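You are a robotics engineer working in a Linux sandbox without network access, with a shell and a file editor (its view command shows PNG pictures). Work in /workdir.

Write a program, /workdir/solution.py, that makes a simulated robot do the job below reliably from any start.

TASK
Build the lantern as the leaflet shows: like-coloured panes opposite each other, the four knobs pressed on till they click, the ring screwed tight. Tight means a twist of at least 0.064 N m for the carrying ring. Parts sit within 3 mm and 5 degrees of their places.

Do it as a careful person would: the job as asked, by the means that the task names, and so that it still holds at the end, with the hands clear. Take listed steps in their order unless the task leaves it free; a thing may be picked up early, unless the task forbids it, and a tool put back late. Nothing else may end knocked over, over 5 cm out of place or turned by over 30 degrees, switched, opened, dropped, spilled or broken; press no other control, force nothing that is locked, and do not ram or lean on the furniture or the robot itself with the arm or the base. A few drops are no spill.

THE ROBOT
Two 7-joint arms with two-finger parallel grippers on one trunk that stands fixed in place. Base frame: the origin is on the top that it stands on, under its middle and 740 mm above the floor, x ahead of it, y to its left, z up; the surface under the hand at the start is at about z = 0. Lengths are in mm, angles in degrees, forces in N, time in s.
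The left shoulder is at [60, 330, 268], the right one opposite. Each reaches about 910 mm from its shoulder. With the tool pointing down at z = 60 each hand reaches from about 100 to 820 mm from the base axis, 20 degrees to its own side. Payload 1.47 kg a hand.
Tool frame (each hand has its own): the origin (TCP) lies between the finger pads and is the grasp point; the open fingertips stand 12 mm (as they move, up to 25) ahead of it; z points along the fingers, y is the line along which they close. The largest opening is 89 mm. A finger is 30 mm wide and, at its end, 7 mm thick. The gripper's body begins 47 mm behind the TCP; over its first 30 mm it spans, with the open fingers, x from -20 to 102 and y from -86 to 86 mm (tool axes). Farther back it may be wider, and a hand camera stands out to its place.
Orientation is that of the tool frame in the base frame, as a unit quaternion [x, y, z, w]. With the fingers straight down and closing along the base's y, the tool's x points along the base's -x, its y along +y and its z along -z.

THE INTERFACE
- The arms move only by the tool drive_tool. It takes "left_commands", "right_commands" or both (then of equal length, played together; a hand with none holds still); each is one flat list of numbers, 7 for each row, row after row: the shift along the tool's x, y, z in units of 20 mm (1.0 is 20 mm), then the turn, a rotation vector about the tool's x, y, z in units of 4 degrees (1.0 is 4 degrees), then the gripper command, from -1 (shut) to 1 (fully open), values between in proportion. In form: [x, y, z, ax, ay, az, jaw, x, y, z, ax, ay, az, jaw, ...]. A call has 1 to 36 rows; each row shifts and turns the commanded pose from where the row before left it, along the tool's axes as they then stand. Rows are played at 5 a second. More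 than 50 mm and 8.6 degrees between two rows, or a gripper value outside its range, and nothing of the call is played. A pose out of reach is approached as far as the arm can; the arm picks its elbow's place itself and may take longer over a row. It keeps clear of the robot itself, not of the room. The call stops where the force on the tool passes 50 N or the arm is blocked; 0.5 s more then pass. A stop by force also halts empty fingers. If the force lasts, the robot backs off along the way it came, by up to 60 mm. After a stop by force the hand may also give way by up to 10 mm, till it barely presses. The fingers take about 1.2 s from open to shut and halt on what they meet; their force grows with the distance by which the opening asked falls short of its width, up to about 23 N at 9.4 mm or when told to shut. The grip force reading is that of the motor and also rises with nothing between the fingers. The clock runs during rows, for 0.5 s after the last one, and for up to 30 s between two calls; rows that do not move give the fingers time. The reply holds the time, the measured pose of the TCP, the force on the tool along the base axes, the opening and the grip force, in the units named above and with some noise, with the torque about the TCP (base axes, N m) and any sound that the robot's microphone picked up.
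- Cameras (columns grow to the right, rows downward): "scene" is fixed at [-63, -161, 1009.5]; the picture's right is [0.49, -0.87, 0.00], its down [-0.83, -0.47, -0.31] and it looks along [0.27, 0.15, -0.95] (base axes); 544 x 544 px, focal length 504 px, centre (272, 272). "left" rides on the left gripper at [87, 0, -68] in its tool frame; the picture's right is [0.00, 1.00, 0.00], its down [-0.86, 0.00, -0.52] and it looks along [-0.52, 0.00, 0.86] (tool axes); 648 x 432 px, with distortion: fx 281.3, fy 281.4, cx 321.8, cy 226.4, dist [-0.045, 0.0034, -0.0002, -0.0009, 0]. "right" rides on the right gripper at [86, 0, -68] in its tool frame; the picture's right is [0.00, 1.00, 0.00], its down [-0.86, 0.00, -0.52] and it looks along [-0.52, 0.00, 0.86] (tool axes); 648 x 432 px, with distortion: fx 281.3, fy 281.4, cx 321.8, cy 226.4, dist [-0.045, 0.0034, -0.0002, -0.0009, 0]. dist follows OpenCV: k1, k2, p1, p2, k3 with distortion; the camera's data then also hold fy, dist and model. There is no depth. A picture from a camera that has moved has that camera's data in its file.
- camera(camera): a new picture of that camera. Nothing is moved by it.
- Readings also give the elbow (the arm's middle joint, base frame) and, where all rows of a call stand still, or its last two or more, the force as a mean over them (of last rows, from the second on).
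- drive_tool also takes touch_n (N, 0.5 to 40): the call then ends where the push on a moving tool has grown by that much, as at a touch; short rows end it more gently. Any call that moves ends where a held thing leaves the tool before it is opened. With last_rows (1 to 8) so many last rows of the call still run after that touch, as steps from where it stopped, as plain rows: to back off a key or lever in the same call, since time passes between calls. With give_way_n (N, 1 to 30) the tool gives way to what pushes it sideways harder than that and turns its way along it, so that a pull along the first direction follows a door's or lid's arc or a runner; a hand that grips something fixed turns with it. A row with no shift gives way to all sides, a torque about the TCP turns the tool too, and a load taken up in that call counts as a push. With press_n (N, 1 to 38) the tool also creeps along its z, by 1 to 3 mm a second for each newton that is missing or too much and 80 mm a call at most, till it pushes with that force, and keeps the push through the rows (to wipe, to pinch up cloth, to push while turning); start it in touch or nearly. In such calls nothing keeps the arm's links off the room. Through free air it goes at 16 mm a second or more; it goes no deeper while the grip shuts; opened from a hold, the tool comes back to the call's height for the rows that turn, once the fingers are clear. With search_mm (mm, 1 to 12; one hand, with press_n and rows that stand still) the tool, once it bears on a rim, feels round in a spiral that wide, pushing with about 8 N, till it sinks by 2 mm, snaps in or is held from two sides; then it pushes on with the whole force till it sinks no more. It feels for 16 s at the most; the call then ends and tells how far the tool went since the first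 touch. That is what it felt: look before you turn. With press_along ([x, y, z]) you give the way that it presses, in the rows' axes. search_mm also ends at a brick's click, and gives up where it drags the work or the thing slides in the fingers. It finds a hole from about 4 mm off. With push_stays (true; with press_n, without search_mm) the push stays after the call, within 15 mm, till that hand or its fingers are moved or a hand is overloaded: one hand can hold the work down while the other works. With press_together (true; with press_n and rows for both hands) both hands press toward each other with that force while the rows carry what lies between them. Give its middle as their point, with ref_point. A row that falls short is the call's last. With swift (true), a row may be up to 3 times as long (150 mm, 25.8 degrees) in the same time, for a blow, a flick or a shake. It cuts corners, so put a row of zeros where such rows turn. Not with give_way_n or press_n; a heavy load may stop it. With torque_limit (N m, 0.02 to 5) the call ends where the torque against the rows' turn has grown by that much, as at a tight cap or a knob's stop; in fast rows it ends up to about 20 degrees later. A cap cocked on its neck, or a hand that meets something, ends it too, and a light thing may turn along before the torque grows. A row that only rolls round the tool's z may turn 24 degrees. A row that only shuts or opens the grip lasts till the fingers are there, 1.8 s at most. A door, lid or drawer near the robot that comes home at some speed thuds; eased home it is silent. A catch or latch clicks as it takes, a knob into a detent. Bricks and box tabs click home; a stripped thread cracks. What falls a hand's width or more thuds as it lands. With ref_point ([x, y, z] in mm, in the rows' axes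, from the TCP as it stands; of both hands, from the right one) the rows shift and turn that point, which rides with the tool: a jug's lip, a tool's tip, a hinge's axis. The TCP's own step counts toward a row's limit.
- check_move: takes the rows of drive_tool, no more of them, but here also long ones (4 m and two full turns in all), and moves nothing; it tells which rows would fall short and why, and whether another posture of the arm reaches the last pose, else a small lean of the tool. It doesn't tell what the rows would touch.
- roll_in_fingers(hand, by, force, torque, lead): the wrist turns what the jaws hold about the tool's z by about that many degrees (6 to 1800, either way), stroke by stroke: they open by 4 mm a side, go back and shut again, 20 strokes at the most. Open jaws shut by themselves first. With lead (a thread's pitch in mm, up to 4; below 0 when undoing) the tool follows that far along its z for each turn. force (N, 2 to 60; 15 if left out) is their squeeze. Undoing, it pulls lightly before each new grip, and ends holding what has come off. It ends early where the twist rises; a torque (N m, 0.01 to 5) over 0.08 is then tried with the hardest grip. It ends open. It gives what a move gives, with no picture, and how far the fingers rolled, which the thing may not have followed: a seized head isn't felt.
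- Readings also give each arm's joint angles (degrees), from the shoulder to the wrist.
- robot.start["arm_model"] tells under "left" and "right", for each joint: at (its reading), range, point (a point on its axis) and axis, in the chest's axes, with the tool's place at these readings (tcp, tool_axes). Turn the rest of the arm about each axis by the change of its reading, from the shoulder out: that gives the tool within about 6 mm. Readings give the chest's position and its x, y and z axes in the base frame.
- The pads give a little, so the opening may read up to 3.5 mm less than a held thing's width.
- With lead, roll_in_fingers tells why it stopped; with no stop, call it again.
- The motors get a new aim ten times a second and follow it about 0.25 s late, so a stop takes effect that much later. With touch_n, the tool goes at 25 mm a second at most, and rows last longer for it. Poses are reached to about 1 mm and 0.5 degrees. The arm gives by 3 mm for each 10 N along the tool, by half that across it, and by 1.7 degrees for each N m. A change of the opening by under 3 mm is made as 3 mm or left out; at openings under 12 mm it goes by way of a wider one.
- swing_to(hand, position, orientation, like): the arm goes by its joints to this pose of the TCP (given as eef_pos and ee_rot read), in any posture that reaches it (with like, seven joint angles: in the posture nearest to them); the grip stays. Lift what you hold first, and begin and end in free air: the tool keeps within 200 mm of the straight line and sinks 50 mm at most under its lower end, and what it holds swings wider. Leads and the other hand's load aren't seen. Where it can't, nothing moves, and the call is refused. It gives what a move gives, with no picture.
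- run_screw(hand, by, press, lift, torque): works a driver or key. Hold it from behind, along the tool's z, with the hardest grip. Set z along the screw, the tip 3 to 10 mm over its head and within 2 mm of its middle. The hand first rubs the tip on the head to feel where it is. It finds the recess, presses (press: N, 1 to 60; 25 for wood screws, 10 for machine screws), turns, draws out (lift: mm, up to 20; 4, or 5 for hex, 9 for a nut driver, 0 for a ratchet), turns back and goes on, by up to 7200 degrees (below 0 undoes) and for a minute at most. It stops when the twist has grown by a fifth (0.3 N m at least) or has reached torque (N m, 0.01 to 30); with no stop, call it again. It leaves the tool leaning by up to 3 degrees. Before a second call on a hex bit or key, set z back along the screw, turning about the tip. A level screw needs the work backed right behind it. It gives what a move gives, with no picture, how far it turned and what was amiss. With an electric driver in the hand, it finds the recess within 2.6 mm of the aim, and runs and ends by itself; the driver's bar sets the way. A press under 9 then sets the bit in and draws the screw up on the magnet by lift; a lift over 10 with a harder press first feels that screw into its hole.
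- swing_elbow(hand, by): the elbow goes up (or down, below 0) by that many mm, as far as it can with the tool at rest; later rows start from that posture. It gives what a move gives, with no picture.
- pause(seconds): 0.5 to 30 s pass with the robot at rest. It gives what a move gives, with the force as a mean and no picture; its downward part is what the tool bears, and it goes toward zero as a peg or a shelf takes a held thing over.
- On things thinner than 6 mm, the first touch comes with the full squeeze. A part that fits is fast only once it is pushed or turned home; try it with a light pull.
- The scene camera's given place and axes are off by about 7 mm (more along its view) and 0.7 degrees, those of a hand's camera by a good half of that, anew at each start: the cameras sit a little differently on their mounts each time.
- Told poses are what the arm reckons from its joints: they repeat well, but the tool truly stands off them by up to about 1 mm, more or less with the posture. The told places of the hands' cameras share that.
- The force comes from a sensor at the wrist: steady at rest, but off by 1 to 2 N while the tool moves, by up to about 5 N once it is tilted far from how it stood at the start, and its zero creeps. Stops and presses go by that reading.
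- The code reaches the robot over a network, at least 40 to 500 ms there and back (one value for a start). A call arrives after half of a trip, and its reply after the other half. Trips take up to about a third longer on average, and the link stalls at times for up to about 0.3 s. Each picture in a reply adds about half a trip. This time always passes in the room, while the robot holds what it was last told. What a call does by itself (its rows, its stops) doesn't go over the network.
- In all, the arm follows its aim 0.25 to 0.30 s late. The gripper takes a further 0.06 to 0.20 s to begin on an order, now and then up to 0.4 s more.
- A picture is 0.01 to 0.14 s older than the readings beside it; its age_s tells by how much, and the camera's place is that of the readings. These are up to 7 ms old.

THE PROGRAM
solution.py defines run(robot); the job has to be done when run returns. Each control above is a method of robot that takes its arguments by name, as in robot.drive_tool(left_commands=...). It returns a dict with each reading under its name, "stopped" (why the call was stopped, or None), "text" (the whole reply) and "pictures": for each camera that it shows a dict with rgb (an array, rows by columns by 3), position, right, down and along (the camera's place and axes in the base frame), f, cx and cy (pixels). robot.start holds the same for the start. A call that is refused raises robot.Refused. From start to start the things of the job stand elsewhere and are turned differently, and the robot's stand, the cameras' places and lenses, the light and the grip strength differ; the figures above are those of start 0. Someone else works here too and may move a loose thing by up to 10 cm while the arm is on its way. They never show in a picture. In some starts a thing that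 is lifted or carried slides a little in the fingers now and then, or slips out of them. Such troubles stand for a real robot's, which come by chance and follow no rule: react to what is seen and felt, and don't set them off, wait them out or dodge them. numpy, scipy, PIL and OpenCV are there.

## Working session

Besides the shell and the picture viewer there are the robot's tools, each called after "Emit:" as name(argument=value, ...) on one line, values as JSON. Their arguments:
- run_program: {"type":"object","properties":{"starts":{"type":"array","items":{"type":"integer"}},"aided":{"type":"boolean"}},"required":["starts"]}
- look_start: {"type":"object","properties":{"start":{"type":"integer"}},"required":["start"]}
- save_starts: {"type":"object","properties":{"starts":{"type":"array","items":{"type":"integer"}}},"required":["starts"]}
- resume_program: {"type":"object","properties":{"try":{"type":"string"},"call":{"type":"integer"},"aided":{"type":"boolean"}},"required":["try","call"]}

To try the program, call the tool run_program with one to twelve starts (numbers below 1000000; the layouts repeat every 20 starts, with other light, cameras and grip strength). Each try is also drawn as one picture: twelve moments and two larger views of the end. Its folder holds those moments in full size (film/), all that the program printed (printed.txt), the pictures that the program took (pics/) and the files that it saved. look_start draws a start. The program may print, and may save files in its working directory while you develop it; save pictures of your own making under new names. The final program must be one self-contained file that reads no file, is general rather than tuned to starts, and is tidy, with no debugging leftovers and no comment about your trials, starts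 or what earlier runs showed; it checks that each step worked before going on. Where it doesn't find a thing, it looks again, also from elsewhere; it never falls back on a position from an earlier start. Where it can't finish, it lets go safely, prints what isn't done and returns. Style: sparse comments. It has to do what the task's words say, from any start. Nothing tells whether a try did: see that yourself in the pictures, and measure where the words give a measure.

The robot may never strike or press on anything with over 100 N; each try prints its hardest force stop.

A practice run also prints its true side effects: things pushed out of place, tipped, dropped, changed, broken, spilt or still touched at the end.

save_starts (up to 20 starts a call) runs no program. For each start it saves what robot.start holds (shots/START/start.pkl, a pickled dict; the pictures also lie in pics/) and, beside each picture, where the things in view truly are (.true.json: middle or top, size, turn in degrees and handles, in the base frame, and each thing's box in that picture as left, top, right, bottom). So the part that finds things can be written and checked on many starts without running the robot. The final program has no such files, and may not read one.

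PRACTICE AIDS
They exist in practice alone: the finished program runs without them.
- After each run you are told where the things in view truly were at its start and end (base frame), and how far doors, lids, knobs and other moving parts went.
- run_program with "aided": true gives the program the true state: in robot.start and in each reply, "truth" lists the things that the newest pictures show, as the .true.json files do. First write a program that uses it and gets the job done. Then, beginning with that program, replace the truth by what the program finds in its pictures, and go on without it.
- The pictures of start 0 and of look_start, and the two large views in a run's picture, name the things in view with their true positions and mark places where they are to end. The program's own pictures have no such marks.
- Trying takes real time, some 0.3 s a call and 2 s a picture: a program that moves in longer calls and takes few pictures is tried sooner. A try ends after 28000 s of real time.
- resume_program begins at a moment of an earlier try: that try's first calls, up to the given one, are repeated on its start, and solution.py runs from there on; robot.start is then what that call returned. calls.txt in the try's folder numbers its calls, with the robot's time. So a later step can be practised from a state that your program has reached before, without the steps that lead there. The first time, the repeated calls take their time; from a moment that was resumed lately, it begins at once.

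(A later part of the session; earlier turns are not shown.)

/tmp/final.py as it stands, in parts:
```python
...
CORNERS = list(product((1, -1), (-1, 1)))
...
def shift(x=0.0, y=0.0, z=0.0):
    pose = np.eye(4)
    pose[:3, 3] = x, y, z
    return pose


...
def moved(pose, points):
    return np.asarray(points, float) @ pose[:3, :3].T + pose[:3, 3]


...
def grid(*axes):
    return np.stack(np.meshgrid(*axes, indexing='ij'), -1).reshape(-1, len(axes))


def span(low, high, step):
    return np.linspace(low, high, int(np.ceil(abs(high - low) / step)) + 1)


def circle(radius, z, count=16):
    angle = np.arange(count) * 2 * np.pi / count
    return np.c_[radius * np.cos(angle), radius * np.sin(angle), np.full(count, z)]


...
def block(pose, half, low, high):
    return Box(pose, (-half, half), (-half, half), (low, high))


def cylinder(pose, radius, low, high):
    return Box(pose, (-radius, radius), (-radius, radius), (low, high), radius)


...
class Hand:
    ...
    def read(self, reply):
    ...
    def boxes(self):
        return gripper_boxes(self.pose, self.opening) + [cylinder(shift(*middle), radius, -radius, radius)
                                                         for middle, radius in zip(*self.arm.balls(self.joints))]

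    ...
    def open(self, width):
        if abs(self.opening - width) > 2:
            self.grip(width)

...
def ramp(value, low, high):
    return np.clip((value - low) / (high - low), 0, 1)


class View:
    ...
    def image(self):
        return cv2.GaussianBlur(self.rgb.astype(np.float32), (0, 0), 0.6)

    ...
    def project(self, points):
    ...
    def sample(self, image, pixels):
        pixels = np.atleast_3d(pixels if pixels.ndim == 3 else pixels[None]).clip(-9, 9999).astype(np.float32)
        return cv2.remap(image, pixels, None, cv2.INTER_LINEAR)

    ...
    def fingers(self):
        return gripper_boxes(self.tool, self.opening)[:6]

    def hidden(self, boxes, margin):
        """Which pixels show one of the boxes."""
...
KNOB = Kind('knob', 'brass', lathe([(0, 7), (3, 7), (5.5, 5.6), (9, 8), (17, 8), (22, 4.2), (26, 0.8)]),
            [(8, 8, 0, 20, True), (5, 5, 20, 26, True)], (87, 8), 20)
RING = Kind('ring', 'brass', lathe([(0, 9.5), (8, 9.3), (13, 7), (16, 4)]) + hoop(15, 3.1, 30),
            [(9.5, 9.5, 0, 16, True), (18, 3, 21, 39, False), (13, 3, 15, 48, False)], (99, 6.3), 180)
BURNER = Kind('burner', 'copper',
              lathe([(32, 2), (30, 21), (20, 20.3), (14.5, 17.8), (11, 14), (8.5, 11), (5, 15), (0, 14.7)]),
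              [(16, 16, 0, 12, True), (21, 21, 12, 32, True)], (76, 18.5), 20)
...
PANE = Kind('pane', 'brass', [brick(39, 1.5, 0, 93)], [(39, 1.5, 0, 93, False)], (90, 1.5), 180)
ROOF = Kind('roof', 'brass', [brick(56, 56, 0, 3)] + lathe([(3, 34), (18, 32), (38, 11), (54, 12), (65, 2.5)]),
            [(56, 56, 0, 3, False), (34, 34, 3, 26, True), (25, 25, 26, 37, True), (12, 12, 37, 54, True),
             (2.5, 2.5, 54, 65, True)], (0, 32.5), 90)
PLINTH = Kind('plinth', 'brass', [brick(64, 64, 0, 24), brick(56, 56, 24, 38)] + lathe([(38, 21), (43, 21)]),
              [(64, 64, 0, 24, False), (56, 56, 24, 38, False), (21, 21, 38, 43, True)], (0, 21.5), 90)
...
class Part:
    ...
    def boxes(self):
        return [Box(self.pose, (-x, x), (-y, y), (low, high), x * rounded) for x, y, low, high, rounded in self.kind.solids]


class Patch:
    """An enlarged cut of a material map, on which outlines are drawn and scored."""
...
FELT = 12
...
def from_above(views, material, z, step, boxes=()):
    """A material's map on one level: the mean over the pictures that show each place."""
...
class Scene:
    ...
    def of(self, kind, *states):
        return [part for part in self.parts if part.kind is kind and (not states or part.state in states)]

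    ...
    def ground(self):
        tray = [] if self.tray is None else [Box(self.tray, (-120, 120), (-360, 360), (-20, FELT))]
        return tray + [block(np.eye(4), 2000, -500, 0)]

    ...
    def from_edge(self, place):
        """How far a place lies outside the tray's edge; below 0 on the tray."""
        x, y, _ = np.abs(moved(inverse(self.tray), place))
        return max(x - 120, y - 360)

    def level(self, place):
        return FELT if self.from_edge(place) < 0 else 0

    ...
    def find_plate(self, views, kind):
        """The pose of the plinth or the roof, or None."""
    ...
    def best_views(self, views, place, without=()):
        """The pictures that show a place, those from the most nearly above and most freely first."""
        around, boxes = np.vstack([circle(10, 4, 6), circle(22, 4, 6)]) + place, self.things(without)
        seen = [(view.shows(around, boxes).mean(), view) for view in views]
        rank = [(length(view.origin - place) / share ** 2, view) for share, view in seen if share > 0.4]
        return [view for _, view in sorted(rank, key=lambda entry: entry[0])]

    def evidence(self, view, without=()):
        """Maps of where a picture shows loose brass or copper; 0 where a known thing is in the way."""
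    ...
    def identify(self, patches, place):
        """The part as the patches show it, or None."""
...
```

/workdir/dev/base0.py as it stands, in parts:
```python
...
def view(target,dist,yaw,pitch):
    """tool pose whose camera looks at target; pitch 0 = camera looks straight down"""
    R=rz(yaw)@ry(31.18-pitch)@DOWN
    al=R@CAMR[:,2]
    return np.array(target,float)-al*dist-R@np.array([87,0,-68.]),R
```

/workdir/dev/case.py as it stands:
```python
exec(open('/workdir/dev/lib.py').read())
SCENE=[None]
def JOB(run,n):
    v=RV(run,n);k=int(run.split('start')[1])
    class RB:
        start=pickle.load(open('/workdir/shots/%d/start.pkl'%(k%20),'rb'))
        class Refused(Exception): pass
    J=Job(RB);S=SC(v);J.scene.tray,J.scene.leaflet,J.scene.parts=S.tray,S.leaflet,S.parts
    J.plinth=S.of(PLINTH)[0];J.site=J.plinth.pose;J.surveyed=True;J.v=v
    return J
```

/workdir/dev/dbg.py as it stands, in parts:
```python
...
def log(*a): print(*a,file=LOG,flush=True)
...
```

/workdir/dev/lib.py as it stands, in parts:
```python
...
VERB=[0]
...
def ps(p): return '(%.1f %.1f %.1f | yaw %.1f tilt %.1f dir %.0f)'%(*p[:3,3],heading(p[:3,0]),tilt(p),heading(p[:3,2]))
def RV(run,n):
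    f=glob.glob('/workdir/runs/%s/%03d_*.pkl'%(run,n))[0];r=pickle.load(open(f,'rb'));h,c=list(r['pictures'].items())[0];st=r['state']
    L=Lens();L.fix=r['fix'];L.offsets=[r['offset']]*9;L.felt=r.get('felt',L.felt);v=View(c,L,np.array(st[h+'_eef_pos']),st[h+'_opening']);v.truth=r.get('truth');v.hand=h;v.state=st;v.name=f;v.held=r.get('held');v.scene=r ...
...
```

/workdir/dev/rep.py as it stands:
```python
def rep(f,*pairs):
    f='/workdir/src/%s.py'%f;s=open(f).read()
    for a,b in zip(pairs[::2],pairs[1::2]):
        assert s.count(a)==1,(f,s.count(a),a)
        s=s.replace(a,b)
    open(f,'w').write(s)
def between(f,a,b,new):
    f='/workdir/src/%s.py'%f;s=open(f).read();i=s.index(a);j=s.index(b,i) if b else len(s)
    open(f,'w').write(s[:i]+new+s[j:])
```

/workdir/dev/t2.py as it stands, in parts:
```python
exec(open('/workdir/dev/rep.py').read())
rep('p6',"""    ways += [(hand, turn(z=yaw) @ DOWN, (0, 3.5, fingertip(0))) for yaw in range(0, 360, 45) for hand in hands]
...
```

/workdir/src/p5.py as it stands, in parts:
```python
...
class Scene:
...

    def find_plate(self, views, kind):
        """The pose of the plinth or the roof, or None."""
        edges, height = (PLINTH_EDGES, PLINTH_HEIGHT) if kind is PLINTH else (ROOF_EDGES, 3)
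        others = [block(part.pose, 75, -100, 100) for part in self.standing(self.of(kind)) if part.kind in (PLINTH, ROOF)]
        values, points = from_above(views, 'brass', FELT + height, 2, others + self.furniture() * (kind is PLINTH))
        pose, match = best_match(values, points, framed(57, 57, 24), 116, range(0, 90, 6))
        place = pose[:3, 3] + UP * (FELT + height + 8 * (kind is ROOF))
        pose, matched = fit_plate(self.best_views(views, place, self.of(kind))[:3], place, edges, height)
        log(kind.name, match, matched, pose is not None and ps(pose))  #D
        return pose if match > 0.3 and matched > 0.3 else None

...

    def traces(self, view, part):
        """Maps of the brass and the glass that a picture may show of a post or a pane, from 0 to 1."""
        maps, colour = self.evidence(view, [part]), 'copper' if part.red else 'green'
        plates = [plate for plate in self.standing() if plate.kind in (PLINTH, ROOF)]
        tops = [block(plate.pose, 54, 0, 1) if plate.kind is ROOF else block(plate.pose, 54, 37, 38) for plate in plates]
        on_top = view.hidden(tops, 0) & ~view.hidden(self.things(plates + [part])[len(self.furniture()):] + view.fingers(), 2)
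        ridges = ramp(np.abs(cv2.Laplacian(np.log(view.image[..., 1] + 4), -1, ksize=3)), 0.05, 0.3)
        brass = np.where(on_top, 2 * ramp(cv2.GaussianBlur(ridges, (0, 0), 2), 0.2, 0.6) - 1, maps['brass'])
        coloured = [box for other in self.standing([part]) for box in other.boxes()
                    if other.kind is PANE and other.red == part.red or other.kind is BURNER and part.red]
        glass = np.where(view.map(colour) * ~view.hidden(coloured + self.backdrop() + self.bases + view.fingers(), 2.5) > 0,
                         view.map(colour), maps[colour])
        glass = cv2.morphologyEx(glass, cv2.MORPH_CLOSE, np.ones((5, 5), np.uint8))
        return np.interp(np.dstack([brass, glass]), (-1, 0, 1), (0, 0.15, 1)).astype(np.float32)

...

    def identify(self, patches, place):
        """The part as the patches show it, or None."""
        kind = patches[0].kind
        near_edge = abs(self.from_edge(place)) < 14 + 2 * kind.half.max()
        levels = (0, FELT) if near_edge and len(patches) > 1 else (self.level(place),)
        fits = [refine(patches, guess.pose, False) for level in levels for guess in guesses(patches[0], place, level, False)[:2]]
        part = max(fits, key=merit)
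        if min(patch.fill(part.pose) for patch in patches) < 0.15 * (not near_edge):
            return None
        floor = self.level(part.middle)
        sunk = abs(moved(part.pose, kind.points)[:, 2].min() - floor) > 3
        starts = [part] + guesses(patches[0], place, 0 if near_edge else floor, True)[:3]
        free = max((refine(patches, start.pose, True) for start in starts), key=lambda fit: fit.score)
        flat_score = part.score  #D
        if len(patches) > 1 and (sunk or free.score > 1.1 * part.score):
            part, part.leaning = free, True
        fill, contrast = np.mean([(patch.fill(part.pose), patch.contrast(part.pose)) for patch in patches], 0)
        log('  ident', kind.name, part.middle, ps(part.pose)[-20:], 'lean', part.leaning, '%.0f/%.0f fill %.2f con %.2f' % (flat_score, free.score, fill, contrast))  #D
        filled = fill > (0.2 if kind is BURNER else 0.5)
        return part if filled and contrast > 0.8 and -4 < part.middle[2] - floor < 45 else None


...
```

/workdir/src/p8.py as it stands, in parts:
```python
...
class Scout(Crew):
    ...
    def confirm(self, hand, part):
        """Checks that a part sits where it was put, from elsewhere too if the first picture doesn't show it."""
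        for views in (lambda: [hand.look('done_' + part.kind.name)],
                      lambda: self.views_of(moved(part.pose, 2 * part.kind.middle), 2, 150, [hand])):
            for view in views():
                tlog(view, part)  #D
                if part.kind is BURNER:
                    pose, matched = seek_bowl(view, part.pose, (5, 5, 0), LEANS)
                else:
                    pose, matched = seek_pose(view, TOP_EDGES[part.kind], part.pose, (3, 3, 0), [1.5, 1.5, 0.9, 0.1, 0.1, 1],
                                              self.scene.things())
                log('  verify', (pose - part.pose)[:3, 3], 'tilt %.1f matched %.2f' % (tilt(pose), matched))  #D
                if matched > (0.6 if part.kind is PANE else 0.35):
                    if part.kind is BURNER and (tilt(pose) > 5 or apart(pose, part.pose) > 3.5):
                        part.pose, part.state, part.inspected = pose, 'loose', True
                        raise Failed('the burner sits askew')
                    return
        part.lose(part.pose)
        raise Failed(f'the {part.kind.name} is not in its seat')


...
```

```bash
cd /workdir && awk '/^DROP/{f=1} f' runs/031_start187/log.txt | grep -vE "^ +[0-9]+\.[0-9] [lr] " | head -48 | cut -c1-260; echo ======; awk '/^DROP/{f=1} f' runs/031_start189/log.txt | grep -vE "^ +[0-9]+\.[0-9] [lr] " | head -24 | cut -c1-200; echo =====;  awk '/^DROP roof/{f=1} f' runs/031_start180/log.txt | head -22 | cut -c1-200; echo =====;  awk '/^DROP roof/{f=1} f' runs/031_start182/log.txt | grep -vE "^ +[0-9]+\.[0-9] [lr] " | head -18 | cut -c1-200
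```

```text
DROP pane (253.9 57.2 198.8 | yaw -90.9 tilt 0.1 dir -178)
FAILED the pane slipped 
STEP search pane @440
 route left cost 0.6 (280.5 30.2 207.2 | yaw -45.0 tilt 172.0 dir -45) [ 54. -24.   0. 144.  -2.  52.  10.]
  pic 046_view
 route left cost 0.7 (226.8 30.2 207.2 | yaw -135.0 tilt 172.0 dir -135) [ 57. -25.  -0. 144.   9.  60. -83.]
  pic 047_view
 route left cost 1.6 (280.5 83.8 207.2 | yaw 45.0 tilt 172.0 dir 45) [ 53. -26.   0. 144.  -9.  64. 102.]
  pic 048_view
   fits (310.6 -33.6 76.5 | yaw -155.5 tilt 87.7 dir 117) 0.62 (267.8 48.9 82.0 | yaw 24.1 tilt 93.3 dir -63) 0.80 (258.7 43.1 90.2 | yaw -172.5 tilt 99.1 dir -48) 0.37
  found pane (267.8 48.9 82.0 | yaw 24.1 tilt 93.3 dir -63) matched 0.80
 route left cost 0.2 (288.2 6.7 174.6 | yaw 45.0 tilt 172.0 dir 45) [ 59. -12.   0. 132.  -9.  62. 108.]
  pic 049_view
 route right cost 2.2 (290.6 7.7 174.6 | yaw 180.0 tilt 172.0 dir 180) [  53.   -7.   -0.  126.    7.   65. -131.]
  pic 050_view
   fits (310.4 -33.7 76.9 | yaw 24.3 tilt 87.0 dir 117) 0.64 (267.9 48.9 81.4 | yaw 24.2 tilt 92.9 dir -63) 0.67 (314.4 -33.4 71.2 | yaw -104.7 tilt 96.4 dir 130) 0.34 (267.9 48.9 81.3 | yaw 24.3 tilt 92.8 dir -63) 0.66
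  found pane (267.9 48.9 81.4 | yaw 24.2 tilt 92.9 dir -63) matched 0.67
  loose pane at [289.1   7.6  79.1] tilt 93 dir -63 TRUE d [ 0.1  0.6 -0.9] tilt 93 yaw -156.0
STEP fetch pane @481
 route right cost 0.2 (371.4 -125.6 96.8 | yaw 178.6 tilt 180.0 dir 149) [  33.  -20.    0.  129.    0.   71. -145.]
STEP mount pane @481
 route right cost 1.2 (253.1 40.3 130.2 | yaw 89.0 tilt 179.5 dir 153) [ 62. -12.  -0. 121.   1.  71. -27.]
  pic 051_over_pane
  load pane [0.2 0.  0. ] [ 0. -0.  0.] q 1.00
  held pane at [252.5  40.8 224.2] tilt 0 dir -2 TRUE d [-0.5  0.8  0.2] tilt 1 yaw -91.0
  lantern [-1.   0.1 -0.2] 0.1 matched 0.62 1
  probe 0.0 0.0 short by 0.0 [-0.5 -0.7  1.7]
  pic 052_done_pane
  fitted pane at [251.5  40.9  96.5] tilt 0 dir 0 TRUE d [-0.5 -0.1 -0.5] tilt 1 yaw -91.0
  verify [ 0.6  0.3 -0.1] tilt 0.0 matched 0.85
STEP fetch pane @481
 route right cost 0.6 (368.9 -225.6 96.8 | yaw -1.4 tilt 180.0 dir 149) [ 19. -30.   0. 136.   0.  74.  20.]
STEP mount pane @481
 route right cost 0.6 (295.2 83.7 130.3 | yaw -0.8 tilt 179.6 dir -108) [ 60.  -0.   0. 109.  -0.  72.  61.]
  pic 053_over_pane
  load pane [-0.5 -0.   0.5] [-0.  0.  0.] q 1.00
  held pane at [294.9  83.2 224.2] tilt 0 dir -62 TRUE d [-1.1  0.2  0.2] tilt 0 yaw -1.0
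  lantern [ 0.4 -0.1 -0.5] 0.1 matched 0.73 1
  probe 0.0 0.0 short by -0.3 [0.1 0.  1.1]
  pic 054_done_pane
  fitted pane at [295.5  83.   96.5] tilt 0 dir 0 TRUE d [-1.5  0.  -0.5] tilt 0 yaw -1.0
  verify [ 0.8 -0.4 -0. ] tilt 0.0 matched 0.97
STEP fetch pane @481
 route right cost 0.4 (370.1 -175.6 96.8 | yaw -1.4 tilt 180.0 dir 149) [ 26. -26.   0. 133.   0.  72.  28.]
STEP mount pane @481
 route right cost 2.3 (293.6 -2.3 130.0 | yaw -0.9 tilt 179.4 dir -53) [ 55. -14.   0. 124.  -1.  71.  56.]
  pic 055_over_pane
  load pane [ 0.5 -0.   0. ] [-0.  0.  0.] q 1.00
======
DROP burner (288.1 18.2 180.1 | yaw 96.4 tilt 0.2 dir 95)
FAILED the burner slipped 
STEP search burner @182
 route right cost 0.2 (288.3 55.9 207.2 | yaw 90.0 tilt 172.0 dir 90) [ 58.  -8.  -0. 129.   5.  52. -36.]
  pic 045_view
 route right cost 0.9 (250.4 18.0 207.2 | yaw 180.0 tilt 172.0 dir 180) [  58.  -10.   -0.  129.    7.   66. -126.]
  pic 046_view
 route right cost 1.0 (326.3 18.0 207.2 | yaw -0.0 tilt 172.0 dir -0) [ 55.  -8.   0. 129.  -8.  55.  60.]
  pic 047_view
 route right cost 3.7 (190.0 -49.1 217.2 | yaw 90.0 tilt 149.0 dir 90) [ 49. -56.   7. 168.  33.  46. -55.]
  pic 048_sweep
 route right cost 1.3 (350.0 -389.1 217.2 | yaw 90.0 tilt 149.0 dir 90) [ -31.  -23.   -1.  141.   26.   80. -130.]
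  pic 049_sweep
 route right cost 0.8 (350.0 -219.1 217.2 | yaw 90.0 tilt 149.0 dir 90) [   2.  -35.   -1.  152.   33.   66. -104.]
  pic 050_sweep
 route right cost 0.8 (350.0 -49.1 217.2 | yaw 90.0 tilt 149.0 dir 90) [ 35. -24.  -2. 147.  37.  44. -80.]
  pic 051_sweep
 route left cost 5.0 (190.0 49.1 217.2 | yaw -90.0 tilt 149.0 dir -90) [ 49. -56.   7. 168.  33.  46. -55.]
  pic 052_sweep
 route left cost 1.0 (350.0 389.1 217.2 | yaw -90.0 tilt 149.0 dir -90) [ -31.  -23.   -1.  141.   26.   80. -130.]
  pic 053_sweep
 route left cost 0.8 (350.0 219.1 217.2 | yaw -90.0 tilt 149.0 dir -90) [   2.  -35.   -1.  152.   33.   66. -104.]
  pic 054_sweep
 route left cost 0.8 (350.0 49.1 217.2 | yaw -90.0 tilt 149.0 dir -90) [ 35. -24.  -2. 147.  37.  44. -80.]
=====
DROP roof (293.7 59.7 279.7 | yaw 0.4 tilt 0.2 dir 12)
  867.4 r [293.3  60.6 345.2] e [0.1 0.4 0.5] F [ 0.2 -0.1  0.9] Tz 0.01 op 32.8  heard: thud
  869.0 r [293.3  60.5 345.1] e [0.1 0.3 0.4] F [ 0.1 -0.1  0.9] Tz 0.01 op 0.0 
  873.4 r [293.3  60.5 345.1] e [0.1 0.3 0.4] F [ 0.1 -0.2  0.9] Tz 0.01 op 44.0 
  874.9 r [291.3  55.  321.4] e [-0.4 -0.6  1.3] F [ 0.  -0.1  0.9] Tz 0.02 op 44.0 
  876.0 r [291.2  55.1 321.2] e [-0.5 -0.5  1.2] F [ 0.  -0.1  1. ] Tz 0.02 op 44.0 
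  pic 073_done_roof
  fitted roof at [292.   55.9 177.5] tilt 0 dir 0 TRUE d [ -1.   -4.1 -13.5] tilt 0 yaw -90.0
  verify [-0.4  1.6  0.2] tilt 0.0 matched 0.32
 route right cost 0.2 (274.9 55.9 268.5 | yaw -0.0 tilt 172.0 dir -0) [ 64. -10.   0. 120.  -8.  66.  67.]
  878.6 r [274.8  56.5 267.9] e [-0.1  0.6 -0.6] F [ 0.1 -0.2  1. ] Tz 0.02 op 44.0 
  880.3 r [274.9  56.5 268. ] e [ 0.   0.6 -0.5] F [ 0.1 -0.2  0.9] Tz 0.03 op 88.8 
  pic 074_view
 route right cost 1.0 (292.0 73.1 268.5 | yaw -90.0 tilt 172.0 dir -90) [ 63.   3.  -1. 104.  -4.  80. 153.]
  885.0 r [292.4  72.  268.3] e [ 0.4 -1.1 -0.2] F [ 0.1 -0.2  0.9] Tz 0.02 op 88.8 
  pic 075_view
  fitted roof at [292.   55.9 177.5] tilt 0 dir 0 TRUE d [ -1.   -4.1 -13.5] tilt 0 yaw -90.0
  verify [ 1.2  0.6 -0.5] tilt 0.0 matched 0.38
STEP fetch knob @814
 route right cost 0.7 (237.9 -125.1 101.5 | yaw -90.0 tilt 172.0 dir -90) [ 53. -36.   0. 142.  -5.  80. 144.]
  888.7 r [ 236.7 -124.5  101.8] e [-1.2  0.6  0.3] F [ 0.4 -0.1  0.9] Tz 0.0 op 88.8 
  pic 076_view
=====
DROP roof (260.0 132.3 196.8 | yaw 0.5 tilt 0.4 dir -124)
FAILED the roof slipped 
STEP search roof @751
 route right cost 4.0 (259.8 136.7 240.4 | yaw 90.0 tilt 160.0 dir 90) [ 64.  -6.  -0. 126.  13.  43. -34.]
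  pic 066_view
 route right cost 13.4 (322.8 69.6 326.7 | yaw -45.0 tilt 172.0 dir -45) [ 61.   1.  -0.  97.  -8.  83. 107.]
  pic 067_view
 route left cost 15.7 (196.8 69.6 326.7 | yaw -135.0 tilt 172.0 dir -135) [ 56. -38.  -0. 133.   8.  84. -80.]
  pic 068_view
roof 0.5538815 0 False
 route left cost 2.4 (190.0 49.1 235.2 | yaw -90.0 tilt 149.0 dir -90) [ 50. -57.   5. 166.  30.  49. -52.]
  pic 069_sweep
 route left cost 1.0 (350.0 389.1 235.2 | yaw -90.0 tilt 149.0 dir -90) [ -31.  -24.   -1.  139.   26.   83. -129.]
  pic 070_sweep
 route left cost 0.8 (350.0 219.1 235.2 | yaw -90.0 tilt 149.0 dir -90) [   1.  -36.   -1.  150.   33.   69. -103.]
  pic 071_sweep
 route left cost 0.9 (350.0 49.1 235.2 | yaw -90.0 tilt 149.0 dir -90) [ 35. -25.  -2. 146.  35.  47. -78.]
  pic 072_sweep
```

```bash
cd /workdir && ls runs | sed 's/_.*//' | uniq -c | tr '\n' ' '; python3 - <<'EOF'
import glob,re
for f in sorted(glob.glob('/workdir/runs/0[23]*/log.txt')):
    L=open(f).read().splitlines();step='';drop=-99
    for i,l in enumerate(L):
        if l.startswith('STEP'): step=l
        if l.startswith('DROP'): drop=i
        if l.startswith('FAILED') and 'slipped' in l and i-drop>6:
            last=[x for x in L[max(0,i-6):i] if re.match(r' +\d+\.\d [lr] ',x)]
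            print(f.split('/')[-2],l[11:],step[5:25],re.sub(r' +',' ',last[-1])[:38] if last else '', 'swing' if last and 'swing' in last[-1] else '')
EOF
```

```text
      1 010       1 011       1 012       2 013       6 014       1 015       1 016       1 017      12 018       8 019       5 020       8 021       8 022       8 023       8 024      12 027      12 028       1 029       8 030       8 031 021_start81 roof slipped mount roof @452  454.0 l [288.2 176.5 293.6] e [ -2.2  
021_start83 plinth slipped set_plinth @110  161.4 l [188.7 -72. 150.5] e [ 0.8 -1 
021_start83 ring slipped put_down right @1272  1296.5 r [448.7 106.4 275.2] e [ 0.4  
021_start88 knob slipped put_down left @885  892.3 l [ 265.4 -138. 277.6] e [0. 0. swing
021_start89 plinth slipped set_plinth @72  109.6 l [239.1 39.6 87.8] e [ 0.5 -0. 
021_start89 plinth slipped set_plinth @126  139.8 l [239.5 41.7 88.1] e [-19.8 -0 
021_start89 plinth slipped set_plinth @153  167.9 l [239. 42. 82.4] e [ 0.9 0.1 - 
021_start89 plinth slipped set_plinth @184  203.0 l [239.4 40.9 87.8] e [ 0.8 -1. 
021_start89 plinth slipped set_plinth @223  287.4 r [259.4 43.3 87.8] e [0.1 1.2  
021_start89 plinth slipped set_plinth @223  322.1 r [252.4 43.6 88.8] e [0.6 1.1  
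021_start89 plinth slipped set_plinth @223  360.9 r [261.1 46.2 84.7] e [ 1.8 4.1 
022_start100 pane slipped mount pane @465  475.6 l [290.3 99.1 254.8] e [ 0.9 -0 
022_start102 plinth slipped set_plinth @102  178.2 r [257.3 121.3 79.6] e [-2.7 3. 
022_start102 plinth slipped set_plinth @132  213.4 r [258.8 119.7 79.8] e [-0.6 1. 
022_start104 plinth slipped set_plinth @99  155.6 r [275.5 157. 79.7] e [-18.2 4. 
022_start104 knob slipped fetch knob @856  883.9 r [243.2 19.4 59.8] e [0.3 0.8  
022_start106 plinth slipped set_plinth @79  123.6 l [277.8 119.7 79.7] e [-0.1 -0 
022_start106 plinth slipped set_plinth @141  160.3 l [291.8 122.4 78.6] e [ 1.4 -2 
022_start111 knob slipped mount knob @879  944.5 r [294.2 218.4 97. ] e [ -1.2 0 
022_start111 knob slipped mount knob @879  994.0 r [296.1 218.9 259.2] e [ 0.7 - 
022_start113 pane slipped fetch pane @453  476.8 r [ 370.5 -316.4 151.7] e [-0.2 
022_start117 plinth slipped set_plinth @85  134.9 l [300.3 -31.5 80.3] e [ 2.7 -4 
023_start117 plinth slipped set_plinth  140.0 l [297.4 -27.2 76.3] e [-0.4 -0 
023_start18 post slipped set_plinth  213.4 l [405.6 368.9 167.8] e [4.5 3. 
023_start21 plinth slipped set_plinth  152.0 r [293. 139. 79.8] e [3.3 1.2 3 
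024_start120 plinth slipped set_plinth @92  140.6 l [291.5 56.1 78.2] e [ 0.1 0.3 
024_start134 plinth slipped set_plinth @100  144.9 l [167. 64. 80.5] e [-0.2 -1.6  
024_start139 plinth slipped set_plinth @114  173.2 r [239.4 170. 79.3] e [-20.2 4. 
027_start143 knob slipped mount knob @1200  1205.5 l [344.6 217.3 260.8] e [0. 0. swing
027_start148 knob slipped fetch knob @606  705.7 r [196. 60.2 89.4] e [ 0. -0.3  
027_start155 knob slipped mount knob @925  953.4 r [215.3 106.2 230.7] e [ 0.4 0 
027_start155 ring slipped fetch ring @1197  1341.5 r [296.3 122.8 57.2] e [-0.5 0 
027_start159 plinth slipped set_plinth @166  194.6 r [302.3 157.8 80.2] e [1. 1.4  
027_start159 knob slipped fetch knob @791  815.8 l [166.3 30. 46.3] e [ 1. -0.1  
027_start159 knob slipped fetch knob @950  1114.3 l [ 212.9 -244.9 59.7] e [ 0.1 
027_start166 plinth slipped set_plinth @165  183.1 l [274.9 116.7 79.3] e [-4.3 -2 
027_start166 ring slipped put_down left @1022  1031.0 l [301.1 -10.1 187.9] e [-0.1  
027_start169 knob slipped put_down right @1247  1301.8 r [229.2 180.2 49. ] e [ 0.1 - 
027_start177 post slipped fetch post @423  442.3 l [351.6 324.9 180.7] e [-0.3 0 
027_start177 knob slipped mount knob @944  975.1 r [216.4 117. 239.3] e [ 0.2 -1 
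028_start205 pane slipped  mount pane @636  640.7 l [326.1 -0.6 290.3] e [0. 0. 0 swing
028_start206 plinth slipped  set_plinth @130  176.1 r [293.3 127.9 80.6] e [ 2.5 2. 
028_start206 pane slipped  mount pane @533  536.1 l [294. 70.7 253. ] e [ 3.4 -12 
028_start206 pane slipped  hand_over right pane  665.8 r [367.9 -53.4 272.5] e [ 0.2 - 
028_start209 knob slipped  put_down right @943  1082.1 r [270.8 200.1 86.2] e [-0.1 0 
028_start210 knob slipped  put_down left @921  929.5 l [182.3 -81. 280.3] e [0. 0. 0 swing
030_start188 plinth slipped  set_plinth @179  229.1 r [273.5 -55.7 79.6] e [-4.9 -1 
030_start188 pane slipped  hand_over left pane   1604.5 l [227.8 -18.6 235.2] e [0. 0. swing
030_start192 post slipped  mount post @344  347.8 l [248.5 128.9 183.2] e [-0.2 - 
030_start195 knob slipped  put_down left @156  163.7 l [289.7 120.5 116.2] e [-0.4 0 
030_start197 pane slipped  fetch pane @437  457.5 l [ 326.9 -157.8 151.6] e [ 0.2 
031_start180 pane slipped  mount pane @655  657.9 l [291.5 12.9 258.8] e [-0.6 0. 
031_start180 knob slipped  put_down right @814  915.2 r [ 453.3 -137.9 293.5] e [0. 0 swing
031_start184 pane slipped  fetch pane @438  462.8 l [380.3 -69.2 151.9] e [-0.1 - 
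031_start184 knob slipped  fetch knob @1407  1427.3 l [286.9 -27.3 89.9] e [ 0.5 - 
031_start186 knob slipped  fetch knob @942  967.4 l [347.5 -5.8 59.1] e [ 0.4 -0. 
031_start196 burner slipped  fetch burner @375  400.2 r [272.1 186.4 75.3] e [ 0.5 0. 
```

```bash
cd /workdir && awk '/^DROP knob \(323/{f=1} f' runs/031_start186/log.txt | grep -E "pic|STEP" | head -24 | tr '\n' ';'; echo; awk '/^DROP ring \(311/{f=1} f' runs/031_start193/log.txt | grep -E "pic|STEP" | head -20 | tr '\n' ';'; cat dev/sh.py; sed -n 1,140p src/p3.py
```

```text
  pic 080_done_knob;STEP click knob @775;STEP search knob @781;  pic 081_view;  pic 082_view;  pic 083_view;  pic 084_sweep;  pic 085_sweep;  pic 086_sweep;  pic 087_sweep;  pic 088_sweep;  pic 089_sweep;  pic 090_sweep;  pic 091_sweep;STEP fetch knob @810;  pic 092_view;  pic 093_view;STEP fetch knob @810;  pic 094_grab_knob;  pic 095_held_knob;STEP mount knob @810;  pic 096_over_knob;  pic 097_done_knob;STEP click knob @810;
STEP search ring @1244;  pic 117_view;  pic 118_view;  pic 119_sweep;  pic 120_sweep;  pic 121_sweep;  pic 122_sweep;  pic 123_sweep;  pic 124_sweep;  pic 125_sweep;  pic 126_sweep;  pic 127_sweep;  pic 128_sweep;  pic 129_sweep;  pic 130_sweep;STEP fetch ring @1333;  pic 131_sweep;  pic 132_sweep;  pic 133_sweep;  pic 134_sweep;# python3 dev/sh.py RUN n1 n2 ... -> pics/m.png
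import sys;sys.path.insert(0,'/workdir/dev')
from lib import *
a=sys.argv[1:];run=None;ims=[]
for x in a:
    if 'start' in x: run=x;continue
    v=RV(run,int(x));im=v.rgb[:,:,::-1].copy();cv2.putText(im,run[4:]+' '+os.path.basename(v.name)[:-4],(4,14),0,.5,(0,255,255),1);ims.append(im)
while len(ims)%2 and len(ims)>1: ims.append(ims[0]*0)
cv2.imwrite('/workdir/pics/m.png',np.vstack([np.hstack(ims[i:i+2]) for i in range(0,len(ims),2)]))
# ---------------------------------------------------------------- pictures

class Lens:
    """Corrections to the told place of a hand's camera."""

    def __init__(self):
        self.fix = np.zeros(6)
        self.offsets = []
        self.felt = np.array([-0.38, -0.25, 4.1])


def ramp(value, low, high):
    return np.clip((value - low) / (high - low), 0, 1)


class View:
    """One picture of a hand's camera."""

    def __init__(self, picture, lens, tcp, opening):
        self.rgb = picture['rgb']
        self.focal = np.array([picture['f'], picture.get('fy', picture['f'])], float)
        self.centre = np.array([picture['cx'], picture['cy']], float)
        self.dist = np.array(picture.get('dist', np.zeros(5)), float)
        told = shift(*picture['position'])
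        axes = np.array([picture['right'], picture['down'], picture['along']]).T
        told[:3, :3] = Rotation.from_matrix(axes).as_matrix()
        self.told = told @ inverse(CAMERA)
        self.lens, self.opening = lens, opening
        lens.offsets.append(self.told[:3, 3] - tcp)
        self.classify()
        self.place()

    @property
    def image(self):
        return cv2.GaussianBlur(self.rgb.astype(np.float32), (0, 0), 0.6)

    def map(self, material):
        return self.maps[material] / np.float32(64)

    def place(self, fix=None):
        fix = self.lens.fix if fix is None else fix
        self.tool = shift(*-np.median(self.lens.offsets, 0)) @ self.told
        pose = nudged(self.tool @ shift(*CAMERA[:3, 3]), fix)
        self.origin, self.axes = pose[:3, 3], pose[:3, :3] @ CAMERA[:3, :3]
        return self

    def classify(self):
        """Maps of the materials, with the felt's colour as the white balance."""
        image = self.image
        levels = np.log(image + 4)
        tone = np.dstack([levels[..., 0] - levels[..., 1], levels[..., 2] - levels[..., 1], levels[..., 1]])
        green = (tone[..., 0] < -0.22) & (tone[..., 1] > -0.45) & (tone[..., 2] > 3.2)
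        if green.mean() > 0.08:
            self.lens.felt = np.median(tone[green], 0)
        red, blue, light = np.moveaxis(tone - self.lens.felt, 2, 0)
        ground = green | (np.abs(red - 0.58) < 0.05) & (np.abs(blue - 0.05) < 0.05)
        if ground.mean() > 0.03:
            light = light - np.median(light[ground])
        felt, copper = ramp(red, 0.3, 0.16), ramp(red, 0.75, 0.9)
        grey = ramp(blue, 0.1, 0.2) * ramp(image[..., 1], 225, 190)
        gold = 0.6 * np.clip((0.63 - red - blue) / 0.21, -1, 1.3) + 0.4 * np.clip(light / 0.8, -0.3, 2)
        gold = np.maximum(gold, ramp(image[..., 1], 190, 225)) * (1 - felt) * (1 - copper) * (1 - grey)
        maps = {'felt': 2 * felt - 1, 'dark': 2 * ramp(light, -0.35, -0.75) - 1, 'red': red,
                'white': 2 * ramp(np.abs(red - 0.38) + np.abs(blue - 0.26), 0.2, 0.1) * ramp(light, 0.1, 0.4) - 1,
                'green': 2 * ramp(blue + 0.3 * red, -0.06, -0.2) * ramp(red, 0.45, 0.3) - 1,
                'gold': gold * ramp(light, -0.9, -0.3), 'copper': (2 * copper - 1) * ramp(light, -1.6, -1.0)}
        for outline in cv2.findContours((maps['copper'] > 0.3).astype(np.uint8), cv2.RETR_EXTERNAL, cv2.CHAIN_APPROX_SIMPLE)[0]:
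            cv2.drawContours(maps['copper'], [outline], -1, 1, cv2.FILLED)
        maps['brass'] = 2 * ramp(maps['gold'], 0.2, 0.7) - 1
        self.maps = {name: (64 * values).round().clip(-127, 127).astype(np.int8) for name, values in maps.items()}

    def project(self, points):
        seen = (points - self.origin) @ self.axes
        plane = seen[..., :2] / seen[..., 2:].clip(1)
        x, y = plane[..., :1], plane[..., 1:]
        r = (x * x + y * y).clip(0, 4)
        k1, k2, p1, p2, k3 = self.dist
        skew = np.concatenate([2 * p1 * x * y + p2 * (r + 2 * x * x), p1 * (r + 2 * y * y) + 2 * p2 * x * y], -1)
        return (plane * (1 + r * (k1 + r * (k2 + r * k3))) + skew) * self.focal + self.centre

    def rays(self, pixels):
        plane = ((np.asarray(pixels, float) - self.centre) / self.focal).reshape(-1, 1, 2)
        plane = cv2.undistortPoints(plane, np.eye(3), self.dist).reshape(-1, 2)
        return np.c_[plane, np.ones(len(plane))] @ self.axes.T

    def on_level(self, pixels, z):
        rays = self.rays(pixels)
        return self.origin + rays * (z - self.origin[2]) / rays[:, 2:].clip(None, -1e-3)

    def inside(self, pixels, margin=4):
        return ((pixels > margin) & (pixels < np.array(self.rgb.shape[1::-1]) - margin - 1)).all(-1)

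    def sample(self, image, pixels):
        pixels = np.atleast_3d(pixels if pixels.ndim == 3 else pixels[None]).clip(-9, 9999).astype(np.float32)
        return cv2.remap(image, pixels, None, cv2.INTER_LINEAR)

    def shows(self, points, boxes):
        """Which of the points lie in the picture and behind neither the fingers nor a box."""
        shown = self.inside(self.project(points), 8) & ((points - self.origin) @ self.axes[:, 2] > 30)
        for box in list(boxes) + self.fingers():
            shown &= ~box.hides(self.origin, points - self.origin, 0, 0.97)
        return shown

    def fingers(self):
        return gripper_boxes(self.tool, self.opening)[:6]

    def hidden(self, boxes, margin):
        """Which pixels show one of the boxes."""
        rows, columns = self.rgb.shape[:2]
        rays = self.rays(grid(np.arange(0.5, rows, 2), np.arange(0.5, columns, 2))[:, ::-1])
        rays /= length(rays)[:, None]
        mask = np.zeros(len(rays), np.uint8)
        for box in boxes:
            towards = box.pose[:3, 3] - self.origin
            near = (rays @ towards) ** 2 > towards @ towards - length(box.half + margin) ** 2
            mask[near] |= box.hides(self.origin, rays[near], margin)
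        return cv2.resize(mask.reshape(-1, (columns + 1) // 2), (columns, rows), interpolation=cv2.INTER_NEAREST) > 0


# ---------------------------------------------------------------- fitting edges

def line(a, b, step=1.5, gap=0.0):
    """Points on an edge: each row holds a place and the edge's direction."""
    a, b = np.array(a, float), np.array(b, float)
    way = (b - a) / length(b - a)
    places = a + span(gap, length(b - a) - gap, step)[:, None] * way
    return np.c_[places, np.tile(way, (len(places), 1))]


def rectangle(x, y, z, step, gap=1.5):
    corners = [(x[0], y[0], z), (x[1], y[0], z), (x[1], y[1], z), (x[0], y[1], z)]
    return np.vstack([line(a, b, step, gap) for a, b in zip(corners, corners[1:] + corners[:1])])


def upright(edges, y):
    """Level edges stood up in the plane at y."""
    return placed(shift(y=y) @ turn(x=90), edges)


def rim(radius, z, count, x=0.0, y=0.0):
```

```bash
cd /workdir && python3 dev/sh.py 031_start186 81 82 83 87 031_start193 117 118
```

```text
(no output)
```

View /workdir/pics/m.png

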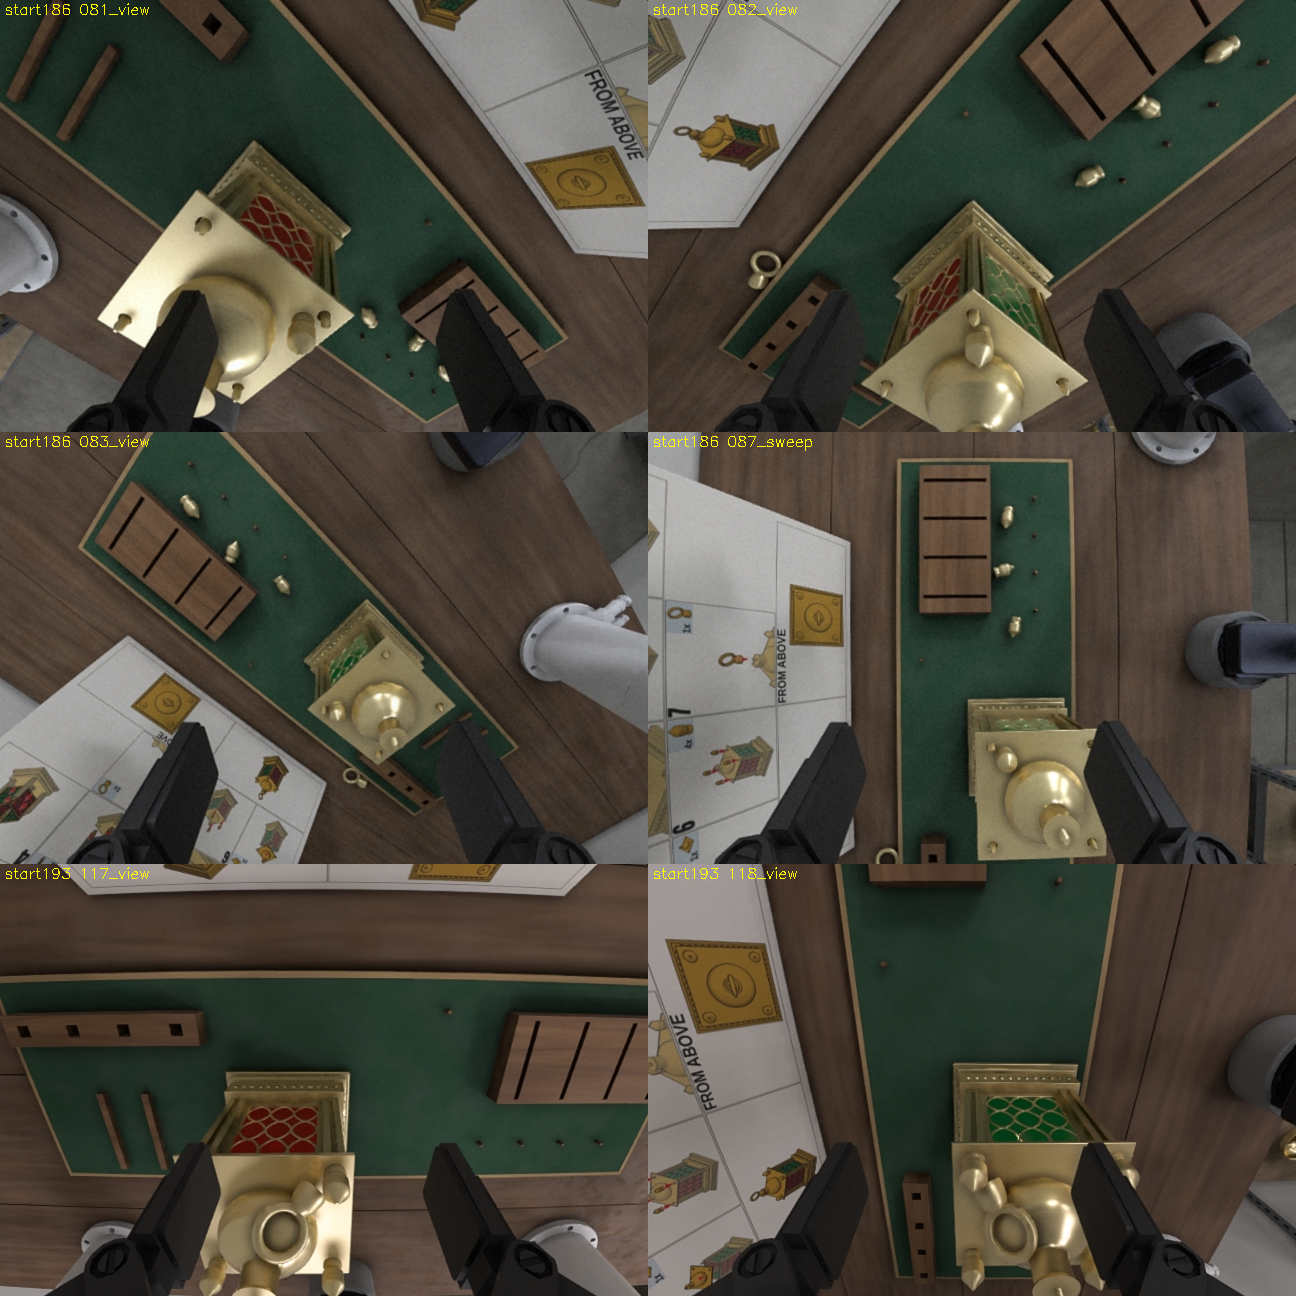

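```bash
cd /workdir && python3 - <<'EOF'
import glob,re,collections
R=collections.defaultdict(list)
for f in sorted(glob.glob('/workdir/runs/0[23]*/log.txt')):
    if int(f.split('/')[-2][:3])<27: continue
    t=open(f).read()
    for m in re.finditer(r'fitted (\w+) at .*?TRUE d \[(.*?)\].*\n +verify .*matched ([\d.]+)',t):
        d=max(abs(float(x)) for x in m[2].split())
        R[m[1],d>3].append(float(m[3]))
for k in sorted(R): print(k,len(R[k]),sorted(R[k])[:14] if not k[1] else sorted(R[k])[-8:])
EOF
awk '/^DROP burner/{f=1} f' runs/031_start189/log.txt | grep -E "pic" | head -14 | tr '\n' ' '; grep -n "ROOF_EDGES =" -A3 src/p3.py; grep -n "def seek_pose" -A16 src/p3.py
```

```text
('burner', False) 26 [0.52, 0.53, 0.54, 0.55, 0.56, 0.62, 0.66, 0.66, 0.67, 0.67, 0.67, 0.71, 0.71, 0.71]
('pane', False) 102 [0.46, 0.52, 0.56, 0.56, 0.59, 0.62, 0.64, 0.68, 0.69, 0.69, 0.69, 0.69, 0.72, 0.72]
('post', False) 104 [0.38, 0.4, 0.4, 0.41, 0.42, 0.42, 0.42, 0.43, 0.44, 0.44, 0.44, 0.46, 0.47, 0.48]
('roof', False) 15 [0.7, 0.78, 0.79, 0.82, 0.83, 0.86, 0.87, 0.88, 0.88, 0.88, 0.89, 0.89, 0.9, 0.9]
('roof', True) 2 [0.32, 0.38]
  pic 045_view   pic 046_view   pic 047_view   pic 048_sweep   pic 049_sweep   pic 050_sweep   pic 051_sweep   pic 052_sweep   pic 053_sweep   pic 054_sweep   pic 055_sweep   pic 056_sweep   pic 057_sweep   pic 058_sweep 240:ROOF_EDGES = np.vstack([rectangle((-56, 56), (-56, 56), 3, 4)] + [rim(3.9, 3, 14, 43 * i, 43 * j) for i, j in CORNERS])
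241-POST_TOP_EDGES = np.vstack([rectangle((3.5 * i, 6.1 * i), (3.5 * j, 6.1 * j), 111.3, 0.7, 0.6) for i, j in CORNERS])
242-# Posts and panes are seen from their +x side.
243-POST_EDGES = np.vstack([POST_TOP_EDGES] + [edge for y in (1, -1) for edge in (
215:def seek_pose(view, edges, pose, reach, spread, boxes=(), reaches=(4, 3, 2, 2)):
216-    """Fits the edges that the picture can show, after a search so far along each of the pose's axes."""
217-    edges = edges[view.shows(moved(pose, edges[:, :3]), boxes)]
218-    if len(edges) < 20:
219-        return pose, 0.0
220-    offsets = grid(*[span(-size, size, 0.6) for size in reach])
221-    pose = pose @ shift(*offsets[np.argmax(edge_strength(view, placed(pose, edges), offsets @ pose[:3, :3].T, 1, 40))])
222-    return fit_pose([view], edges, pose, spread, reaches)
223-
224-
225-def seek_bowl(view, pose, reach, leans):
226-    """Fits the burner's rim and as much of its floor as shows through the rim, from several starting leans."""
227-    floor, fits = rim(14.85, 17, 70), []
228-    for x, y in leans:
229-        start = pose @ shift(z=28) @ turn(x, y) @ shift(z=-28)
230-        eye = moved(inverse(start), view.origin)
231-        crossing = floor[:, :2] + (eye[:2] - floor[:, :2]) * 15 / (eye[2] - 17)
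```

```bash
cd /workdir && cat > /tmp/a.py <<'EOF'
exec(open('/workdir/dev/rep.py').read())
rep('p5','''    def find_plate(self, views, kind):
        """The pose of the plinth or the roof, or None."""
''','''    def find_plate(self, views, kind, level=FELT):
        """The pose of the plinth or the roof near a level, or None."""
''',
'''from_above(views, 'brass', FELT + height, 2,''','''from_above(views, 'brass', level + height, 2,''',
'''UP * (FELT + height + 8 * (kind is ROOF))''','''UP * (level + height + 8 * (kind is ROOF))''',
'''    def traces(self, view, part):''','''    def evidence_aloft(self, view, plate, material):
        """A material's map that takes in a plate of the lantern; brass on brass shows by its being curved."""
        if material == 'copper':
            return self.evidence(view, [plate])[material]
        pins = [cylinder(plate.pose @ shift(43 * i, 43 * j), 4, 0, 14) for i, j in CORNERS]
        taken = pins + plate.boxes()[1:] + view.fingers() + [box for knob in self.of(KNOB, 'fitted') for box in knob.boxes()]
        light = np.log(view.image[..., 1] + 4)
        slope = np.hypot(cv2.Sobel(light, -1, 1, 0), cv2.Sobel(light, -1, 0, 1))
        curved = 2 * ramp(cv2.morphologyEx(slope, cv2.MORPH_CLOSE, np.ones((7, 7), np.uint8)), 0.08, 0.25) - 1
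        on_top = view.hidden([block(plate.pose, 54, 2, 3)], 0) & ~view.hidden(taken, 1)
        return np.where(on_top, curved, self.evidence(view)[material]).astype(np.float32)

    def find_aloft(self, views, kind, plate):
        """A small part that has come to rest on the plinth's or the roof's plate, or None."""
        places = moved(plate.pose, grid(span(-56, 56, 2), span(-56, 56, 2), [kind.half[2] + (3 if plate.kind is ROOF else 38)]))
        maps = {view: self.evidence_aloft(view, plate, kind.material) for view in views}
        strength = sum(view.sample(cv2.GaussianBlur(values, (0, 0), 6), view.project(places)) for view, values in maps.items())
        place = places[np.argmax(strength)]
        patches = [Patch(view, kind, place, maps[view], 12 + kind.half.max()) for view in self.best_views(views, place, [plate])]
        return self.identify(patches, place, place[2] - kind.half[2]) if patches else None

    def traces(self, view, part):''',
'''    def identify(self, patches, place):
        """The part as the patches show it, or None."""
        kind = patches[0].kind
        near_edge = abs(self.from_edge(place)) < 14 + 2 * kind.half.max()
        levels = (0, FELT) if near_edge and len(patches) > 1 else (self.level(place),)
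''','''    def identify(self, patches, place, aloft=None):
        """The part as the patches show it, or None; aloft is its level if it is not on the ground."""
        kind = patches[0].kind
        near_edge = not aloft and abs(self.from_edge(place)) < 14 + 2 * kind.half.max()
        levels = (0, FELT) if near_edge and len(patches) > 1 else (aloft or self.level(place),)
''','''        floor = self.level(part.middle)
''','''        floor = aloft or self.level(part.middle)
''')
rep('p8','''matched > (0.6 if part.kind is PANE else 0.35)''','''matched > (0.6 if part.kind in (PANE, ROOF) else 0.35)''')
EOF
python3 /tmp/a.py; cat > dev/v1.py <<'EOF'
exec(open('/workdir/dev/case.py').read())
VERB[0]=1
ims=[]
for run,ns,kind in (('031_start186',(81,82,83),KNOB),('031_start186',(82,87),KNOB),('031_start193',(117,118),RING),('031_start189',(45,46,47),BURNER)):
    J=JOB(run,ns[0]);S=J.scene;V=[RV(run,n) for n in ns]
    plate=(S.of(ROOF,'fitted')+S.of(PLINTH))[0]
    p=S.find_aloft(V,kind,plate);print(run,p and (p.middle,ps(p.pose)),[(t['centre'],t.get('tilt')) for t in V[-1].truth if kind.name in t['name'] and t['centre'][2]>40])
    for v in V[:2]:
        m=S.evidence_aloft(v,plate,kind.material);im=np.dstack([(m+1)*127]*3).astype(np.uint8).copy()
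        if p:
            for u in v.project(moved(p.pose,kind.points)): cv2.circle(im,tuple(int(x) for x in u),0,(0,0,255),-1)
        ims.append(im)
cv2.imwrite('/workdir/pics/m.png',np.vstack([np.hstack(ims[i:i+2]) for i in (0,4)]))
for run,ns in (('031_start182',(66,67,68)),('031_start180',(73,74,75))):
    J=JOB(run,ns[0]);S=J.scene;V=[RV(run,n) for n in ns];r=S.of(ROOF)[0];r.state='lost'
    p=S.find_plate(V,ROOF,152);print(p is not None and moved(p,ROOF.middle),[(t['centre'],t.get('tilt'),t['yaw']) for t in V[-1].truth if 'roof' in t['name']])
EOF
python3 dev/v1.py
```

```text
  ident knob [324.67  81.11 147.81]  tilt 121.9 dir -24) lean True 133/158 fill 0.91 con 0.42
031_start186 None [([323.0, 91.0, 161.0], 0)]
  ident knob [328.26  78.15 156.  ] 7 tilt 87.0 dir -34) lean False 177/188 fill 0.92 con 0.45
031_start186 None [([323.0, 91.0, 161.0], 0)]
  ident ring [332.78  30.6  154.3 ] 2 tilt 99.0 dir -70) lean False 117/125 fill 0.46 con 0.29
031_start193 None [([316.0, 51.0, 170.0], 49)]
  ident burner [288.22  21.09  66.  ] 99.0 tilt 0.0 dir 0) lean False 1252/1276 fill 0.97 con 1.56
031_start189 (array([288.22,  21.09,  66.  ]), '(288.2 21.1 50.0 | yaw 99.0 tilt 0.0 dir 0)') [([288.0, 21.0, 66.0], 0)]
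roof 0.68459415 0.39147286821705424 (259.4 127.3 152.4 | yaw 0.7 tilt 9.8 dir -89)
[259.52 121.79 184.45] [([259.0, 129.0, 185.0], 10, -89.0)]
roof 0.82989335 0.9108527131782945 (293.4 60.6 158.9 | yaw 0.3 tilt 0.2 dir -80)
[293.39  60.42 191.44] [([293.0, 60.0, 191.0], 0, -90.0)]
```

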